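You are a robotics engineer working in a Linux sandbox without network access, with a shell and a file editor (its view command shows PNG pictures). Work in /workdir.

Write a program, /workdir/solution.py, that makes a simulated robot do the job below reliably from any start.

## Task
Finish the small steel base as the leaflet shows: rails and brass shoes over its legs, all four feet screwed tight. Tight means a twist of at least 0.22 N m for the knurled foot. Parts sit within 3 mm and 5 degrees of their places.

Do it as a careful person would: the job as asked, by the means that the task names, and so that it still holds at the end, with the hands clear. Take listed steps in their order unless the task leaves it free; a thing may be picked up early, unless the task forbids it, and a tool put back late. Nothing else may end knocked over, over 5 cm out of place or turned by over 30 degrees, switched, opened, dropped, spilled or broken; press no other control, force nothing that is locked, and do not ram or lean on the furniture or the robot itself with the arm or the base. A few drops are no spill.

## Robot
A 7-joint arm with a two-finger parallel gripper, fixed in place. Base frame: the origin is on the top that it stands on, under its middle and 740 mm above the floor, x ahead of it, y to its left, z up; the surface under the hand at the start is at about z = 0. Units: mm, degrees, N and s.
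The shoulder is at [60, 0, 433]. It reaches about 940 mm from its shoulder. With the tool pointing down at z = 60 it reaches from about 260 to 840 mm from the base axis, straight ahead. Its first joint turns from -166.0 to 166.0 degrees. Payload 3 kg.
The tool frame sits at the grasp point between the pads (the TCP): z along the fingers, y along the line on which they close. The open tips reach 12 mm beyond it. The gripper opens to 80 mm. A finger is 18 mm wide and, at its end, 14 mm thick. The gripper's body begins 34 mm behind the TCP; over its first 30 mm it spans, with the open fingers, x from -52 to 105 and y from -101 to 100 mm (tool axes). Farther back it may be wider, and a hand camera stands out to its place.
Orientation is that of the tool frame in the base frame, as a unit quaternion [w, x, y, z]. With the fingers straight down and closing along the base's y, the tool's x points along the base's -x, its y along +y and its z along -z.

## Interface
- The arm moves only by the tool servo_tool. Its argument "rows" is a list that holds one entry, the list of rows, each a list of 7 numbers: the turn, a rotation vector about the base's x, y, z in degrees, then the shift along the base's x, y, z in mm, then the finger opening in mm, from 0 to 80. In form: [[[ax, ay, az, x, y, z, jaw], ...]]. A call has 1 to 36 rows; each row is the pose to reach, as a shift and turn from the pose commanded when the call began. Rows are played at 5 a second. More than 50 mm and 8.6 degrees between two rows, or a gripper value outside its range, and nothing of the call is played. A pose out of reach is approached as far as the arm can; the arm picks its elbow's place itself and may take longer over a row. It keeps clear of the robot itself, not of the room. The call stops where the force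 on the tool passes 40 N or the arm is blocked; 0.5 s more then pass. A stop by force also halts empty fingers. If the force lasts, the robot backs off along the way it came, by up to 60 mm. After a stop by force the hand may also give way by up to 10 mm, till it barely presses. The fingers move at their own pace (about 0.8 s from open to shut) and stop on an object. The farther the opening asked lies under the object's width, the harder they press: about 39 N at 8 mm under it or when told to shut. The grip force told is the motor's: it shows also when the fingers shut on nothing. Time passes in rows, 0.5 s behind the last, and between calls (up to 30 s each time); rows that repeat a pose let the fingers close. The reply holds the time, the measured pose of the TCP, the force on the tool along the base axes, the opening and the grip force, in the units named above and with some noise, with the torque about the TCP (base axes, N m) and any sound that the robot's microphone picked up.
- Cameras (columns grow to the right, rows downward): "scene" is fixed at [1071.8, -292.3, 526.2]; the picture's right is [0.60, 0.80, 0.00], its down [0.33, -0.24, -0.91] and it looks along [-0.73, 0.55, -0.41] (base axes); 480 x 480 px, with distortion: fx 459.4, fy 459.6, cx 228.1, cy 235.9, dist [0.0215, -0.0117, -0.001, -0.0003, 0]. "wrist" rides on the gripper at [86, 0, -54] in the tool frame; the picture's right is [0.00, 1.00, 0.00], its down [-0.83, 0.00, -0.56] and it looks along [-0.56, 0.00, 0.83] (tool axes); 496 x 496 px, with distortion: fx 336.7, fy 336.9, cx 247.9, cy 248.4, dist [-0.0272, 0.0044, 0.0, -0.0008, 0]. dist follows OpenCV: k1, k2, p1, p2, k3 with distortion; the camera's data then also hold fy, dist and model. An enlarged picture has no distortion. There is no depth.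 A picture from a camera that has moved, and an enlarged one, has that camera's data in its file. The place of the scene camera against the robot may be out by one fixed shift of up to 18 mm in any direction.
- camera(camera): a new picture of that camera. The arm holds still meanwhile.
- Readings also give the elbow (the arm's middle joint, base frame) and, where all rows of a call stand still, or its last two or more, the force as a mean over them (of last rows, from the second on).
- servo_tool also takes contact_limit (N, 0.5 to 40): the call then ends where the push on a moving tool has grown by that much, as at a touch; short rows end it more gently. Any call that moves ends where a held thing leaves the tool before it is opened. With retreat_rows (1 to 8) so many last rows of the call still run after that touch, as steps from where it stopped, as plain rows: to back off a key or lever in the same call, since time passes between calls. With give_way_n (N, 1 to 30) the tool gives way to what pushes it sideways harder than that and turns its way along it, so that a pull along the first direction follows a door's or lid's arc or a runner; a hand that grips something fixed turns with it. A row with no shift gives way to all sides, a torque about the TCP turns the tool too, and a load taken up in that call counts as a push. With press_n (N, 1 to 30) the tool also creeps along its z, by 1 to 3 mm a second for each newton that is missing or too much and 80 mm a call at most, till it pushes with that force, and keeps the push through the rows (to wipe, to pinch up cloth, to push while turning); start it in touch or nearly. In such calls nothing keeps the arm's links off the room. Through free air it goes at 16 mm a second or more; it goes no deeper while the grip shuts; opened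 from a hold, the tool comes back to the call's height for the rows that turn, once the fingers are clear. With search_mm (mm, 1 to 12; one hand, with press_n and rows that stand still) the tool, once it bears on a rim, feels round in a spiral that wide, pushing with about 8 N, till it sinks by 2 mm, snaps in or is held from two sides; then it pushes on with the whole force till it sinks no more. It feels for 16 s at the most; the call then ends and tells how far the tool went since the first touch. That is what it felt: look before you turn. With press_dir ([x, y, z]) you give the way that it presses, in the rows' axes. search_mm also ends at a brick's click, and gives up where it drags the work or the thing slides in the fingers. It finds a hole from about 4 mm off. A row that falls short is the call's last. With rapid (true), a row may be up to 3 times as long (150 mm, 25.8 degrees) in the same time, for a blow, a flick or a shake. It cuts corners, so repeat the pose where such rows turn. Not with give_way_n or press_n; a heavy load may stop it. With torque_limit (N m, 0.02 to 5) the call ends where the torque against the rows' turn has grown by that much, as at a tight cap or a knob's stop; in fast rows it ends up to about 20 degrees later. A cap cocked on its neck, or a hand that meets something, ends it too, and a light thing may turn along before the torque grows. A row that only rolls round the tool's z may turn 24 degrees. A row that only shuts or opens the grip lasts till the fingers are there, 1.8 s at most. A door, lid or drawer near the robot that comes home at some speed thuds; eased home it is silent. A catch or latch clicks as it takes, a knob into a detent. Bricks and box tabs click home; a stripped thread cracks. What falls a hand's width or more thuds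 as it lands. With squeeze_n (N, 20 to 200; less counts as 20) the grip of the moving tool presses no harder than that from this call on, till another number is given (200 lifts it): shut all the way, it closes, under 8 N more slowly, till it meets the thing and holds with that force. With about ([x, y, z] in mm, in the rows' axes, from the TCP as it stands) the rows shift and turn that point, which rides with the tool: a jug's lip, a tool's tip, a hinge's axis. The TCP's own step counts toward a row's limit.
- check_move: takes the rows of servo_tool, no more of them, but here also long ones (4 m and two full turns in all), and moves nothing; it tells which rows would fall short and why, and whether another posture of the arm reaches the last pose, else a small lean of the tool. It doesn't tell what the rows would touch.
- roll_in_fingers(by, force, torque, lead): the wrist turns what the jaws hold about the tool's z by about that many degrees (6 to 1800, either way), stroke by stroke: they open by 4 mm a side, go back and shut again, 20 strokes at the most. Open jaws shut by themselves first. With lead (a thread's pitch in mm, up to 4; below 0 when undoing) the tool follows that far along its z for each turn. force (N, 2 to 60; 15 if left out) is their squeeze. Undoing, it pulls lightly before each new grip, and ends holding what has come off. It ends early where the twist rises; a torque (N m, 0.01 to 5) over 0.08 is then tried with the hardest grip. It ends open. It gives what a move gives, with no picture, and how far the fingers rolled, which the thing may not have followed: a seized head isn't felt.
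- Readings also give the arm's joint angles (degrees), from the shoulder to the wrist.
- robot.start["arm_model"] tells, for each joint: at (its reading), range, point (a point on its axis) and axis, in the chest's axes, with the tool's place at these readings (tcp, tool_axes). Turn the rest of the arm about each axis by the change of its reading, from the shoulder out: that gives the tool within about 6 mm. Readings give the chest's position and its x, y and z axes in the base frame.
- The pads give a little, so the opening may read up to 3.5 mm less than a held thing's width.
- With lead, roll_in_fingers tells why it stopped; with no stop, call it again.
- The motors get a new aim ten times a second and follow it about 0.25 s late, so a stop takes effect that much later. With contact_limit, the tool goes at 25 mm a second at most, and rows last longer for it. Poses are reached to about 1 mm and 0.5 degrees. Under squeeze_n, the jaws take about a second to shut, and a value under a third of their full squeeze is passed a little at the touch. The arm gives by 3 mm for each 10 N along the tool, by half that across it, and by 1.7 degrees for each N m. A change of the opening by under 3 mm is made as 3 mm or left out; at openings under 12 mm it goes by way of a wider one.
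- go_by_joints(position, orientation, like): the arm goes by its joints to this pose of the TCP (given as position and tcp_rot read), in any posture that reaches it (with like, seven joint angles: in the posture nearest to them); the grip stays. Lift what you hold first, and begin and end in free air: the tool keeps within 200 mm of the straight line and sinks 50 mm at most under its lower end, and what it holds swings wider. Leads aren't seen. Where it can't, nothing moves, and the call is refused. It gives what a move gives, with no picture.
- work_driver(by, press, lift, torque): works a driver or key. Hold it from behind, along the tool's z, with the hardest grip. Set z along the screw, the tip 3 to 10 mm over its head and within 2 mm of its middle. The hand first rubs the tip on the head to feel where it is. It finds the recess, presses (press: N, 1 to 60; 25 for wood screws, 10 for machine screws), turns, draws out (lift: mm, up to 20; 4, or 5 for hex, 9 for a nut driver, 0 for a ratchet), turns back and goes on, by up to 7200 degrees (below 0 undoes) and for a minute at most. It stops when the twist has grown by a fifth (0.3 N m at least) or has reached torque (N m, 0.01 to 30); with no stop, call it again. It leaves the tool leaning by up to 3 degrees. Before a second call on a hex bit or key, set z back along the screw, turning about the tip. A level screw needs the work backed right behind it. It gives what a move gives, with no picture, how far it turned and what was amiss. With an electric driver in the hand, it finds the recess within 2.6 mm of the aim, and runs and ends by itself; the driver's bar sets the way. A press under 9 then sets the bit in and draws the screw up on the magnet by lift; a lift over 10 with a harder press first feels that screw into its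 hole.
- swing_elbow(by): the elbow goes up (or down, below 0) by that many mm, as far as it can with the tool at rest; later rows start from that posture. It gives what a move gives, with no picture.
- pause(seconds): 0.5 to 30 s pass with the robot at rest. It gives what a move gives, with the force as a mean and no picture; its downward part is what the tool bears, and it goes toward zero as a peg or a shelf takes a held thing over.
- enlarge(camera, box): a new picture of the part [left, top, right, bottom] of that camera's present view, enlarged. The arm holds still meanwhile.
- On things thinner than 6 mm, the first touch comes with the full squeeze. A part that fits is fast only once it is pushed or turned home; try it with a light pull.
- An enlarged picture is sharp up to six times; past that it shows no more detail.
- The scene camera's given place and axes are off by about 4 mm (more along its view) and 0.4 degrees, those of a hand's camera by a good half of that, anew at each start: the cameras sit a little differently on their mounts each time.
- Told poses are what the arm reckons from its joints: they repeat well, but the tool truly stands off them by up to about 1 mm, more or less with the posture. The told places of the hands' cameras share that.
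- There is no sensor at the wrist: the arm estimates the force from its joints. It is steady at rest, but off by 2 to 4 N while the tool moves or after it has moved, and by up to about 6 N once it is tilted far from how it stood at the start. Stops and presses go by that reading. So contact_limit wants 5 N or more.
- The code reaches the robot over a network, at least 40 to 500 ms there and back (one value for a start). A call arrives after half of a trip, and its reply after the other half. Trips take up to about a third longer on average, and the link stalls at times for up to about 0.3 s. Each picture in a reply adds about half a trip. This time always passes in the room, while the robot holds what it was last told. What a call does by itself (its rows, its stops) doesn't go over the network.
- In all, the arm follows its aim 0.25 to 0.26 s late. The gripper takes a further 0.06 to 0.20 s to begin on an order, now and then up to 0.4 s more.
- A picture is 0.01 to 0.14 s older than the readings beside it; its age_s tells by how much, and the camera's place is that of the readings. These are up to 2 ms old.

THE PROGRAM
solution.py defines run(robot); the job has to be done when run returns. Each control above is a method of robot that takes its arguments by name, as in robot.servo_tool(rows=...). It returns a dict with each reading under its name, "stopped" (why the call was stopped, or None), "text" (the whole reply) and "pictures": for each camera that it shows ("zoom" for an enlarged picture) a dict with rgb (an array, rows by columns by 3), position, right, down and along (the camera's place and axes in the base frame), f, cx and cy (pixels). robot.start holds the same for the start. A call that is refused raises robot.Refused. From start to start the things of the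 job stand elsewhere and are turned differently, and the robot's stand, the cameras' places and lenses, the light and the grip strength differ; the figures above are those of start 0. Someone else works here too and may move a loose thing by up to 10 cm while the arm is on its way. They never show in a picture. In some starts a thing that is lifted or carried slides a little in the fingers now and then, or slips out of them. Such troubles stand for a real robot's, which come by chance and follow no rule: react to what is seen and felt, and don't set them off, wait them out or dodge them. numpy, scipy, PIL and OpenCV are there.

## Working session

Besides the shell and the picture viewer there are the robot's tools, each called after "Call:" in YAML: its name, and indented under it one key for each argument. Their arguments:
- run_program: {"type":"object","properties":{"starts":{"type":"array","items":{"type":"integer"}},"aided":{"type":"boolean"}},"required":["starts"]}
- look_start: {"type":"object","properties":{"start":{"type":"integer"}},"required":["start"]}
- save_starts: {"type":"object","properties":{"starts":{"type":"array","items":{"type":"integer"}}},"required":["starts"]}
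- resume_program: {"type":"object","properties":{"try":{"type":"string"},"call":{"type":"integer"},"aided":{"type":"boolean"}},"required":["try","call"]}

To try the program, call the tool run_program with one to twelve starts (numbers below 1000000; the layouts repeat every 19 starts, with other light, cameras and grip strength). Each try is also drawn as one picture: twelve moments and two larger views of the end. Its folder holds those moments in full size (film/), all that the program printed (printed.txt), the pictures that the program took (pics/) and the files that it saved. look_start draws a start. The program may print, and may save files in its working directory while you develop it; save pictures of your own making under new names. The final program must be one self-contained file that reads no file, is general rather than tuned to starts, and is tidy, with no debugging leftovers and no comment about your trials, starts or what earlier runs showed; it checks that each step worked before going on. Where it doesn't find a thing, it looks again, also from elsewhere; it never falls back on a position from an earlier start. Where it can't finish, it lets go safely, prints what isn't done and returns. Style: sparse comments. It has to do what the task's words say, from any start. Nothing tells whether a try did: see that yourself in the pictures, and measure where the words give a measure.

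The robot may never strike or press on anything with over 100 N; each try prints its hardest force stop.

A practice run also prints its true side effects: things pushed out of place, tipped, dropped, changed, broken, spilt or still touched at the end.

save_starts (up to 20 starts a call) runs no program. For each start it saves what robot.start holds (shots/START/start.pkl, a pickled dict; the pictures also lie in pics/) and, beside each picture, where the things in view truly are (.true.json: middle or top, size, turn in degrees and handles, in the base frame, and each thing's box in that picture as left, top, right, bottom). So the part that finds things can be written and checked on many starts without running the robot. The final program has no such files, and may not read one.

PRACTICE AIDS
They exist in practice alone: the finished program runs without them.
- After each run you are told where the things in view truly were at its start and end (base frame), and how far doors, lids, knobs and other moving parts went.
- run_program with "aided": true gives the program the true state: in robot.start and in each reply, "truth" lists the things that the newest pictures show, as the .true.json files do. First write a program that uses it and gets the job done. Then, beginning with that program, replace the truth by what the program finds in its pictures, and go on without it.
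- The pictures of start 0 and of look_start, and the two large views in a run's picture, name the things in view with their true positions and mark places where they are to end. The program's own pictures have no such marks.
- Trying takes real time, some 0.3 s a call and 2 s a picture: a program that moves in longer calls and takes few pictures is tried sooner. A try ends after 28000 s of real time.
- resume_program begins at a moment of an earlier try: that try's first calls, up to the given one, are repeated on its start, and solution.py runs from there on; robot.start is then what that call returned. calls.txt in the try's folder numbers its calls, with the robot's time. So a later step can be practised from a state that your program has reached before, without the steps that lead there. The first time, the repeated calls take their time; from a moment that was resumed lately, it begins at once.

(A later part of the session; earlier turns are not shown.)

```bash
cd /workdir; ls dev; wc -l dev/p*.py
```

```text
a.png
b.png
b20.sh
bak17
bak21
bak22
bak23
bak25
bak27
bak28
cases.txt
clean.sh
dbg.py
ds.py
e.py
e1.py
e2.py
e3.py
e4.py
e5.py
e_lib.py
ed.py
full.sh
heldset.pkl
idset.pkl
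ik.py
lg.py
m_scene0.png
m_scene12.png
m_wrist0.png
m_wrist12.png
maps.py
mc.py
mc1.txt
mc2.txt
mc3.txt
mct.py
mcw.py
mk.sh
mkset.py
ml.py
mont.py
mv.py
nt.sh
o.txt
o0.pkl
o1.pkl
o1.txt
o2.txt
off.py
off_before.txt
offall.sh
old_p1.py
old_p2.py
old_p3.py
p0_head.py
p1_vision.py
p2_arm.py
p3_room.py
p4_plan.py
p5_job.py
r1.py
r2.py
r3.py
r4.py
r5.py
r6.py
r7.py
sheet.py
sk.py
sl.py
sm.sh
sp.py
st.py
stress.py
stress.sh
t.py
tq.py
tw.py
v0.py
v1.py
v10.py
v11.py
v12.py
v13.py
v14.py
v15.py
v16.py
v17.py
v18.py
v19.py
v2.py
v20.py
v21.py
v22.py
v23.py
v24.py
v3.py
v4.py
v5.py
v6.py
v7.py
v8.py
v9.py
why.py
x0.py
x1.py
x2.py
x3.py
   120 dev/p0_head.py
   407 dev/p1_vision.py
   324 dev/p2_arm.py
   218 dev/p3_room.py
   386 dev/p4_plan.py
   531 dev/p5_job.py
  1986 total
```

```bash
cd /workdir/dev; cat p0_head.py p4_plan.py
```

```text
"""Finishes the steel base: long rails, short rails, brass shoes, then the four feet."""
import contextlib
import copy
import functools
import itertools

import cv2
import numpy as np
from scipy.optimize import least_squares
from scipy.spatial.transform import Rotation as Rot

LEG_TOP, SPAN_X, SPAN_Y = 140.0, 250.0, 160.0
LEGS = np.array([[x * SPAN_X / 2, y * SPAN_Y / 2, 0] for x, y in ((1, 1), (-1, 1), (-1, -1), (1, -1))])
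UP = np.array([0.0, 0.0, 1.0])


def rz(deg):
    return Rot.from_euler("z", deg, degrees=True)


def ry(deg):
    return Rot.from_euler("y", deg, degrees=True)


def wrap(deg, period=360.0):
    return (deg + period / 2) % period - period / 2


def bearing(v):
    return float(np.degrees(np.arctan2(v[1], v[0])))


def norm(v):
    return float(np.linalg.norm(v))


def angle(a, b):
    return float(np.degrees((a * b.inv()).magnitude()))


def slant(v):
    """How far a direction is off straight up."""
    return float(np.degrees(np.arctan2(norm(v[:2]), v[2])))


class Pose:
    def __init__(self, p, R=None):
        self.p = np.array(p, float)
        self.R = Rot.identity() if R is None else R

    def __call__(self, points):
        return self.R.apply(points) + self.p

    def __mul__(self, other):
        return Pose(self(other.p), self.R * other.R)

    def __add__(self, shift):
        return Pose(self.p + shift, self.R)

    def inv(self):
        return Pose(-self.R.inv().apply(self.p), self.R.inv())

    def axis(self, i):
        return self.R.as_matrix()[:, i]

    @property
    def yaw(self):
        return bearing(self.axis(0))


def spin(R):
    return Pose([0, 0, 0], R)


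class Solid:
    """A box, or a cylinder along z, given by its ranges in the pose's axes."""

    def __init__(self, x, y, z, pose=Pose([0, 0, 0]), is_round=False):
        ranges = np.array([r if np.ndim(r) else (-r, r) for r in (x, y, z)], float)
        self.half, self.is_round = np.ptp(ranges, axis=1) / 2, is_round
        self.middle, self.axes = pose(ranges.mean(1)), pose.R.as_matrix()
        self.extent = np.abs(self.axes) @ self.half

    def local(self, points):
        return (points - self.middle) @ self.axes

    def distance(self, points):
        q = np.abs(self.local(points))
        if self.is_round:
            q = np.stack([np.hypot(q[..., 0], q[..., 1]), 0 * q[..., 1], q[..., 2]], -1)
        q = q - self.half
        return np.linalg.norm(np.maximum(q, 0), axis=-1) + np.minimum(q.max(-1), 0)

    def hides(self, eye, points, spare=0.0):
        a, ray = self.local(eye), self.local(points) - self.local(eye) + 1e-9
        near, far = (-self.half - spare - a) / ray, (self.half + spare - a) / ray
        return np.maximum(np.minimum(near, far).max(-1), 0) < np.minimum(np.maximum(near, far).min(-1), 1)

    def skin(self, step):
        ticks = (np.linspace(-1, 1, int(2 * h / step) + 2) for h in self.half)
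        grid = np.stack(np.meshgrid(*ticks), -1).reshape(-1, 3)
        grid = grid[np.abs(grid).max(1) == 1]
        if self.is_round:
            grid[:, :2] /= np.maximum(np.linalg.norm(grid[:, :2], axis=1, keepdims=True), 1)
        return (grid * self.half) @ self.axes.T + self.middle


def gap(points, solids, far=40.0):
    """The least distance between the points and the solids, up to far."""
    low, high = points.min(0), points.max(0)
    for s in solids:
        if (s.middle + s.extent + max(far, 0) > low).all() and (s.middle - s.extent - max(far, 0) < high).all():
            far = min(far, s.distance(points).min())
    return far


def hidden(eye, points, solids, spare=1.0):
    return functools.reduce(np.logical_or, (s.hides(eye, points, spare) for s in solids), np.zeros(len(points), bool))


# ---------------------------------------------------------------- planning

TIPPING, PINCH = 108, 15  # a lean at which a part on its head falls over; the wall at a rail's end
CARRY = 215.0
ROLL, DY = 20, 15


def cheapest(options, judge, enough=12):
    """options are (cost, ...); judge refuses one, or gives a further cost and its result. Gives both for the best."""
    best = None
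    for cost, *option in sorted(options, key=lambda o: o[0]):
        if best and (cost >= best[0] - 1 or not enough):
            break
        verdict = judge(*option)
        enough -= bool(verdict)
        if verdict and (not best or cost + verdict[0] < best[0]):
            best = cost + verdict[0], verdict[1]
    return best


def depth(tilt):
    """How far the fingertips reach below the grasp point."""
    return 12 * np.cos(np.radians(tilt)) + 9.5 * abs(np.sin(np.radians(tilt)))


def askance(kind, grip):
    """How far the fingers close off square to the part's sides; a part taken askance turns between them."""
    y = grip.axis(1)
    return max(np.degrees(np.arcsin(min(abs(y[2]), 1))), 0 if kind is FOOT else abs(wrap(bearing(y), 90)))


class Grasp:
    """grip is the tool's pose in the part's frame; lifts are the moves, in the room's frame, that free the part."""

    def __init__(self, part, grip, width, jaw, lifts, tows=False):
        self.part, self.grip, self.width, self.jaw, self.lifts, self.tows = part, grip, width, jaw, lifts, tows
        self.square = askance(part.kind, grip) < 8


class Planner:
    def __init__(self, arm, room):
        self.arm, self.room, self.refused = arm, room, []

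    def approach(self, pose):
        """The way in to a grasp: from where it is last looked at, down, and then along the fingers."""
        far, near = (pose + pose.axis(2) * -back for back in (38, 23))
        look = Pose([*far.p[:2], pose.p[2] + 62], pose.R)
        return [self.arm.unfold(look), self.arm.unfold(far, FOLDED + 3), self.arm.unfold(near, FOLDED + 1), pose]

    def clearance(self, poses, jaw, solids, held=None, own=()):
        """The least room that the hand, and the points held in it, have along the poses."""
        least = 30.0
        for pose in poses:
            palm = pose(PALM)
            least = min(least, palm[:, 2].min(), gap(palm, [*solids, *own], least),
                        gap(pose(finger_skin(round(jaw))), solids, least) + 3.5)
            if held is not None:
                least = min(least, gap(pose(held), solids, least) + 3.5)
            if least < 0:
                break
        return least

    def arm_room(self, postures, solids):
        """The least room that the arm's links have in these postures."""
        return min(min(gap(points, solids, 30), points[:, 2].min()) for points in map(self.arm.links, postures))

    def rehearse(self, joints, poses, solids):
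        """The least room that the arm's links have along the poses, and the joint angles at their end."""
        postures = None if joints is None else self.arm.trace(joints, poses)
        return (-99, None) if postures is None else (self.arm_room(postures, solids), postures[-1])

    def descend(self, poses, jaw, solids, own=()):
        """A cost for coming down along these poses, and the joint angles there. None where it can't be done."""
        arm, spare = self.arm, min(map(self.arm.spare, poses))
        room = self.clearance(poses[::-1], jaw, solids, own=own) if spare > 0 else 0
        if room < 4.5:
            return None
        top = arm.above(poses[0])
        down = arm.arc(top, poses[0])
        if self.clearance(down, jaw, solids) < 4.5:
            return None
        links, joints = self.rehearse(arm.posture(top), down + straight(*poses), solids)
        if links < 4.5:
            return None
        return max(25 - spare, 0) / 2 + 2 * max(11 - min(room, links), 0) + max(abs(joints[4]) - 45, 0) / 8, joints

    def carries(self, pose, near, small):
        """Ways to carry a part to the pose, the best first: a small one round the frame, where the hand can't reach."""
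        arm, base = self.arm, self.room.base
        corners = [arm.unfold(arm.unpolar(np.r_[arm.polar(Pose(p))[:3], arm.polar(pose)[3:]]))
                   for p in base(np.sign(LEGS) * [200, 150, 0] + UP * (CARRY - LEG_TOP))]
        detours = [()] + small * [*((c,) for c in corners), *((corners[i], corners[i - k]) for i in range(4) for k in (1, 3))]
        ways = [()] * near + [(arm.above(arm.goal, radius, CARRY), *detour, arm.above(pose, radius, CARRY))
                              for detour in detours for radius in (330, 430) if all(arm.spare(c) > 0 for c in detour)]

        def cost(path):
            points = np.array([[*p.p[:2], 70] for p in [arm.goal, *path]])
            middles = (points[1:] + points[:-1]) / 2
            outside = (np.abs(base.inv()(middles))[:, :2] - (137, 92)).max(1)
            cramped = np.min([s.distance(middles) for s in self.room.fixed], axis=0) < 85
            return np.linalg.norm(np.diff(points, axis=0), axis=1) @ (1 + np.interp(outside, (0, 60), (7, 0)) + 2 * cramped)

        return sorted((arm.arc(arm.goal, *marks, pose, mm=35) for marks in ways), key=cost)[:8]

    def route(self, pose, then, jaw, solids, held):
        """A free way to the pose, from which the arm can go on along then.

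        Gives the poses to play first, the pose and posture to swing to (or None), and the poses to play last.
        """
        arm, pace = self.arm, 45.0 if held is None else 35.0
        need = min(self.clearance([arm.goal, pose], jaw, solids, held) - 1.5, 14)

        def room(joints, path, then=()):
            links, joints = self.rehearse(joints, path, solids)
            if links > -99 and then and arm.trace(joints, then) is None:
                return -99, None
            return min(links, self.clearance(path, jaw, solids, held)), joints

        def options():
            tidy = arm.posture(arm.above(arm.goal))
            if tidy is not None and abs(wrap(arm.joints[0] - tidy[0])) < 50:
                near = norm((pose.p - arm.goal.p)[:2]) < 280 and angle(pose.R, arm.goal.R) < (60 if held is None else 15)
                direct = [arm.arc(arm.goal, pose, mm=pace)] * near
                for path in direct if held is None else self.carries(pose, near, bool(np.abs(held).max() < 70)):
                    free, joints = room(arm.joints, path, then)
                    if free > -99 and abs(joints[2]) < 60 and abs(joints[4]) < 100:
                        yield free, (path, None, [])
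            for z, (first, last) in itertools.product((CRUISE, CRUISE + 70), ((330, 330), (430, 330), (430, 430), (520, 520))):
                start, end = arm.above(arm.goal, first, z), arm.above(pose, last, z)
                up, down, there = arm.arc(arm.goal, start, mm=pace), arm.arc(end, pose, mm=pace), arm.posture(end)
                for path in [up + arm.arc(start, end, mm=pace)] * (held is not None) + [up]:
                    free, joints = room(arm.joints, path)
                    if joints is not None and there is not None:
                        swing = np.linspace(joints, there, 3 + int(np.abs(there - joints).max() / 9))
                        free = min(free, self.arm_room(swing, solids), room(there, down, then)[0],
                                   self.clearance(list(map(arm.place, swing)), jaw, solids, held))
                        yield free, (path, (end, there), down)

        best = -99, None
        for option in options():
            best = max(best, option, key=lambda o: o[0])
            if best[0] >= need:
                break
        note('route', round(best[0]), round(need), best[1] and (len(best[1][0]), best[1][1] is not None, len(best[1][2]))) if best[0] < need else 0  # DBG
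        return best[1] if best[0] >= min(need, 3) else None

    def holds(self, part):
        """Ways to take the part: cost, tool pose, width between the pads, and whether it can be fitted so."""
        kind, pose = part.kind, part.pose
        if kind in RAILS:
            end = kind.size[0] / 2 - 28
            for turn, hole, tilt in itertools.product((0, 180), range(32, int(2 * end - 25), 6), (10, 0, 20, -10, 30, 40)):
                grasp = pose * spin(rz(turn)) * Pose([end - hole, 0, depth(tilt) - 12.2], tool(180, tilt))
                cost = abs(tilt - 10) / 3 + abs(hole - 68) / 8 + max(abs(end - hole) - 60, 0) / 4
                yield cost, grasp, 44, 44 <= hole <= 80 and tilt >= 0
            return
        standing, skin = abs(part.lean - 90) > 55, part.skin(4)
        first = pose.yaw if standing else bearing(pose.axis(2))
        floor = RACK.size[2] * self.room.racked(kind, part.middle)
        height = part.middle[2] + standing * (9.3 if kind is SHOE else 3 * (part.lean < 45))
        for yaw, tilt in itertools.product(range(0, 360, 15), (0, 7, -7, 15, -15, 24, -24, 33, 42, 49, 56)):
            R = tool(first + yaw, tilt)
            span = (skin - part.middle) @ R.apply([0, 1, 0])
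            point = part.middle + R.apply([0, (span.max() + span.min()) / 2, 0])
            point[2] = max(height, floor + depth(tilt) + 2.2)
            grip = pose.inv() * Pose(point, R)
            axis, off = grip.R.inv().apply(UP), askance(kind, grip)
            askew, limit = slant(-axis), 58 if axis[0] < 0 else 44 if kind is FOOT else 35
            cost = abs(tilt) / 6 + min(askew, 180 - askew) / 4 + min(off / 4, 11) * (off > 8) + 6 * (off > 8 and not standing)
            for back in (0, 6)[:1 + (not floor and (tilt > 30 or part.lean < 15))]:
                width = np.ptp(span) if off > 8 else kind.size[1]
                yield cost + back, Pose(point, R) * Pose([0, 0, -back]), round(width), askew < limit and off < 8

    def seat(self, kind, grip, jaw, chosen=None):
        """The best open slot for a part held so. Gives the cost, and the slot's number and the part's turn in it."""
        solids = self.room.solids(*self.room.loose)
        turns = range(0, 360, 180 if kind in RAILS else 90 if kind is SHOE else 30)

        def judge(i, turn):
            pose = self.room.slot(kind, i) * spin(rz(turn)) * grip
            found = self.descend([pose + UP * 100, pose + UP * 45, pose], jaw, solids)
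            return found and (found[0], (i, turn))

        def roll(i, turn):
            return abs(self.arm.polar(self.room.slot(kind, i) * spin(rz(turn)) * grip)[3] - 20)

        return cheapest([(roll(i, turn) / 50 - 8 * ((i, turn) == chosen), i, turn)
                         for i in self.room.open_slots(kind) for turn in turns], judge)

    def lifts(self, part, pose, joints, width, solids):
        """How to get the part up and away; from under the robot's plate it has to go sideways first."""
        arm, skin, racked = self.arm, part.skin(), self.room.racked(part.kind, part.middle)
        skin = skin[(np.min([s.distance(skin) for s in solids], axis=0) > -1) & (skin[:, 2] > (22 if racked else -9))]
        held, need = pose.inv()(skin), min(gap(skin, solids) + 2.5, 9)
        free = 20 if racked else 6
        options = [(abs(rise - 90) / 100, [Pose(arm.unfold(pose + UP * z).p - pose.p) for z in (25, rise)])
                   for rise in (90, 160, 40)]
        options += [(2 + back / 40, [Pose(UP * free), *(Pose(p.p - pose.p) for p in (aside, arm.unfold(aside + UP * 70)))])
                    for back in (25, 50) for aside in [pose + UP * free + pose.axis(2) * -back] if slant(-pose.axis(2)) > 20]
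        if gap(skin, STAND, 70) < 70:
            pitches = (0, 15, 25, 35) if part.kind in RAILS else (0,)
            for pitch, yaw, shift, up in itertools.product(pitches, range(0, 360, 45), (20, 35, 50, 70, 90, 115), (10, 26)):
                out = rz(part.pose.yaw + yaw).apply([1, 0, 0])
                if (not pitch or yaw % 180 == 0) and out @ (part.middle - arm.shoulder) > 0:
                    heel = Pose(part.middle - out * part.kind.size[0] / 2)
                    clear = heel * Pose(out * shift + UP * up, Rot.from_rotvec(np.cross(out, UP) * pitch, degrees=True)) * heel.inv()
                    options += [(3 + shift / 15 + pitch / 12 + (rise + up) / 200, [Pose(UP * (up - 2)), clear, clear + UP * rise + out * on])
                                for rise, on in ((70, 0), (70, 20), (140, 20))]

        def judge(moves):
            marks = [pose] + [m * pose for m in moves]
            if min(map(arm.spare, marks)) < 0 or self.clearance(marks[::-1], width, solids, held) < min(need, 4.5):
                return None
            path = straight(*marks, mm=22)
            if self.clearance(path, width, solids, held) < min(need, 4.5):
                return None
            path += arm.arc(marks[-1], arm.above(marks[-1], 430 if part.kind is LONG else 330))
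            room = self.clearance(path[3:], width, solids, held)
            links, after = self.rehearse(joints, path, solids) if room > min(need, 4.5) else (0, None)
            return links > 4.5 and abs(after[4]) < 90 and (max(min(need + 4, 13) - room, 0) / 2, moves)

        return cheapest(options, judge, 4)

    def grasp(self, part, to_fit=True, without=(), suits=None):
        """The best grasp of a part, one that it can be fitted with if so asked. Gives the cost and the grasp."""
        solids, own = self.room.solids(part, *without), part.solids()

        def judge(pose, width, play):
            if any(norm(pose.p - p.p) < 12 and angle(pose.R, p.R) < 8 for p in self.refused):
                return None
            if self.clearance([pose], part.kind.size[1], solids) < 4:
                return None
            way, grip = self.approach(pose), part.pose.inv() * pose
            if min(gap(p(finger_skin(width + play)), own) for p in straight(*way[1:], mm=12)) < 1.5:
                return None
            found = self.descend(way, width + play, solids, own)
            seat = found and (self.seat(part.kind, grip, width + 10) if to_fit else (0,))
            lifts = seat and self.lifts(part, pose, found[1], width, solids)
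            if lifts and (suits is None or suits(grip)):
                return found[0] + seat[0] + lifts[0], Grasp(part, grip, width, width + play, lifts[1])
            return None

        options = [(cost + abs(self.arm.polar(pose)[3] - 20) / 50 + extra, pose, width, play)
                   for cost, pose, width, fits in self.holds(part) if fits or not to_fit
                   for extra, play in ((0, 14), (2, 9), (6, 5))]
        return cheapest(options, judge, 6)

    def berth(self, part, grip, lean, away_from=None, handy=True):
        """A tool pose that sets the held part down on bare table at that lean (None: any); if handy, ready to be fitted."""
        held, solids = grip.inv(), self.room.solids(part)
        misfits = {t: 0 if lean is None else abs(slant(tool(0, t).apply(held.axis(2))) - lean) for t in range(-58, 59)}
        tilt = min(misfits, key=lambda t: misfits[t] + abs(t) / 500)
        if misfits[tilt] > 5:
            return None
        room, need = self.room.elbow_room(solids), 14 if part.kind in RAILS else 42
        ticks = np.arange(-400, 401, 25)
        spots = part.middle * [1, 1, 0] + np.array([[x, y, 0] for x in ticks for y in ticks])
        spots = spots[np.abs(np.linalg.norm((spots - self.arm.shoulder)[:, :2], axis=1) - 530) < 200]
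        if away_from:
            spots = spots[np.min([s.distance(spots) for s in away_from.solids()], axis=0) > 130]
        options, now = [], (part.pose * grip).R
        for yaw in range(0, 360, 15 if part.kind in RAILS else 45):
            there = Part(part.kind, spin(tool(yaw, tilt)) * held)
            skin = there.skin(20)
            origin = -np.r_[there.middle[:2], skin[:, 2].min()]
            least = room(spots[:, None] + skin + origin).min(1)
            options += [(norm(spot - part.middle) + angle(tool(yaw, tilt), now) / 2 + 2 * max(need + 30 - free, 0),
                         Pose(spot + origin, tool(yaw, tilt))) for spot, free in zip(spots, least) if free > need]
        checks = 25
        for _, pose in sorted(options, key=lambda o: o[0])[:1500]:
            found = self.descend([pose + UP * 130, pose + UP * 60, pose], 62, solids)
            if found and found[0] < (1 if abs(tilt) < 20 else 9):
                there = Part(part.kind, pose * held)
                if lean == TIPPING:
                    there.pose = part.kind.lying(there.middle, bearing(there.pose.axis(2)), *part.kind.rests[1])
                if not handy or self.grasp(there, without=[part]):
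                    return pose
                checks -= 1
                if not checks:
                    break
        return None

    def pinches(self, part):
        """Ways to pinch a rail's end, with one finger in its hole: cost, tool pose, width and opening."""
        for turn, yaw, tilt in itertools.product((0, 180), (90, -90), (0, 10, -10, 18, -18, 24, -24, 30, 36)):
            end = part.pose * spin(rz(turn)) * Pose([part.kind.size[0] / 2 - 7.5, 0, 0], rz(yaw))
            yield abs(tilt) / 4, end * Pose([7 * np.sin(np.radians(tilt)), 0, depth(tilt) - 9.5], tool(0, tilt)), PINCH, PINCH + 12

    def nips(self, part, solids):
        """Like pinches, for a shoe or foot in a tight place: searches for poses that just get the pads onto it."""
        rng, skin, own = np.random.default_rng(len(self.refused)), part.skin(3), part.solids()
        solids = [s for s in solids if s.distance(part.middle) < 300]
        touching = min(gap(skin, solids), 1)
        low, high = np.array([(-200, 200), (-30, 80), (-ROLL, ROLL), (-16, 16), (-DY, DY), (-6, 20)]).T

        def rate(x):
            """x holds the hand's yaw, tilt and roll, and where the part's middle lies from the grasp point."""
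            pose = Pose(part.middle, tool(x[0], x[1]) * Rot.from_euler("x", x[2], degrees=True)) * Pose(-x[3:])
            ahead, across, along = pose.inv()(skin).T
            width, aside = np.ptp(across), (across.max() + across.min()) / 2
            jaw, caught = min(round(width + 2 * abs(aside) + 9), 80), across[(np.abs(ahead) < 7) & (np.abs(along) < 9)]
            way = self.approach(pose)
            room = min(self.clearance([pose, way[1], way[0], way[0] + UP * 50], jaw, solids, own=own),
                       pose(finger_skin(jaw))[:, 2].min() + 2, min(map(self.arm.spare, way)) / 2 + 4,
                       gap(skin - aside * pose.axis(1), solids) - touching + 8, 7 - width + (np.ptp(caught) if len(caught) else 0))
            return room - (abs(x[1]) + 2 * abs(x[2]) + 3 * abs(aside)) / 100, x, pose, round(width), jaw

        seeds = sorted((rate(x) for x in rng.uniform(low, high, (700, 6))), key=lambda r: -r[0])
        for _ in range(5):
            best = seeds[0]
            for step in np.geomspace(0.1, 0.015, 260):
                shift = rng.normal(0, step, 6) * np.minimum(high - low, 120) * (rng.random(6) < 0.5)
                best = best_of([best, rate(np.clip(best[1] + shift, low, high))])
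            seeds = [s for s in seeds[1:] if angle(s[2].R, best[2].R) > 30] or seeds
            if best[0] > 3.5:
                yield -best[0], *best[2:]

    def tow(self, part, without=()):
        """For a part that can't be gripped as usual: a pinch whose lifts slide it over the table to a better place."""
        arm, solids, skin, rail = self.arm, self.room.solids(part, *without), part.skin(15), part.kind in RAILS
        bare, need = self.room.elbow_room(), min(gap(skin, solids) - 1, 8)
        pinches = [(cost + found[0], pose, width, jaw, found[1])
                   for cost, pose, width, jaw in (self.pinches(part) if rail else self.nips(part, solids))
                   if not any(norm(pose.p - p.p) < 12 and angle(pose.R, p.R) < 4 for p in self.refused)
                   for found in [self.descend(self.approach(pose), jaw, solids)] if found]
        pinches.sort(key=lambda p: p[0])

        def worth(there):
            radius = norm((there.middle - arm.shoulder)[:2])
            return max(radius - 700, 420 - radius, 0) / 4 + max(110 - gap(there.skin(30), solids, 110), 0) / 8

        options, turns = [], (0, 12, -12, 25, -25, 45, -45) if rail else (0,)
        for length, way, turn in itertools.product((30, 55, 80, 110, 150), range(0, 360, 30 if rail else 10), turns):
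            move = Pose(part.middle + rz(part.pose.yaw + way).apply([length, 0, 0]), rz(turn)) * Pose(-part.middle)
            there = Part(part.kind, move * part.pose)
            if worth(there) < worth(part) + 3 and bare(move(skin)).min() >= min(bare(skin).min(), 15):
                options.append((worth(there) + length / 40 + abs(turn) / 12, move, there))
        fallback, checks, least = None, 8, 6 if rail else 4
        for _, move, there in sorted(options, key=lambda o: o[0]):
            for _, pose, width, jaw, joints in pinches[:6]:
                path = straight(pose, move * pose, mm=20 if rail else 10, deg=4)
                if (min(gap((p * pose.inv())(skin), solids) for p in path) < need
                        or self.clearance(path + self.approach(path[-1]), jaw, solids) < least
                        or self.rehearse(joints, path + self.approach(path[-1])[::-1], solids)[0] < least):
                    continue
                rise = UP * (2.5 if rail else 0.8)
                found = Grasp(part, part.pose.inv() * pose, width, jaw, [Pose(rise), move + rise], tows=True)
                after, checks = self.grasp(there, rail, [part, *without]), checks - 1
                if after and after[0] < 14:
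                    return found
                fallback = max(fallback or (-999,), (-after[0] if after else -worth(there) - 100, found), key=lambda f: f[0])
                break
            if not checks:
                break
        return fallback and fallback[1]

    def cramped(self, part):
        """Whether towing may be the way for a part, even with the other loose parts gone."""
        return part.kind in RAILS or not self.grasp(part, False, self.room.loose)

    def shut_in(self, part):
        """Whether a shoe or foot will be much harder to take once the rails are on."""
        if part.kind in RAILS or gap(part.skin(), Part(BASE, self.room.base).solids(), 100) >= 100:
            return False
        later = copy.copy(self.room)
        later.filled = {(kind, i) for kind in SLOTS for i in range(len(SLOTS[kind]))}
        now = self.grasp(part, False, self.room.loose)
        then = now and Planner(self.arm, later).grasp(part, False, self.room.loose, lambda grip: slant(-grip.axis(2)) < 35)
        return not then or then[0] > now[0] + 12

    def blockers(self, part):
        """The loose parts that have to go before this one can be got at."""
        def free(without):
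            return self.grasp(part, False, without) or (cramped and self.tow(part, without))

        cramped = self.cramped(part)
        gaps = {p: gap(part.skin(), p.solids(), 160) for p in self.room.loose if p is not part}
        near = sorted((p for p in gaps if gaps[p] < 160), key=lambda p: -gaps[p])
        if not free(near):
            return []
        for other in list(near):
            if free([p for p in near if p is not other]):
                near.remove(other)
        return near[::-1]
```

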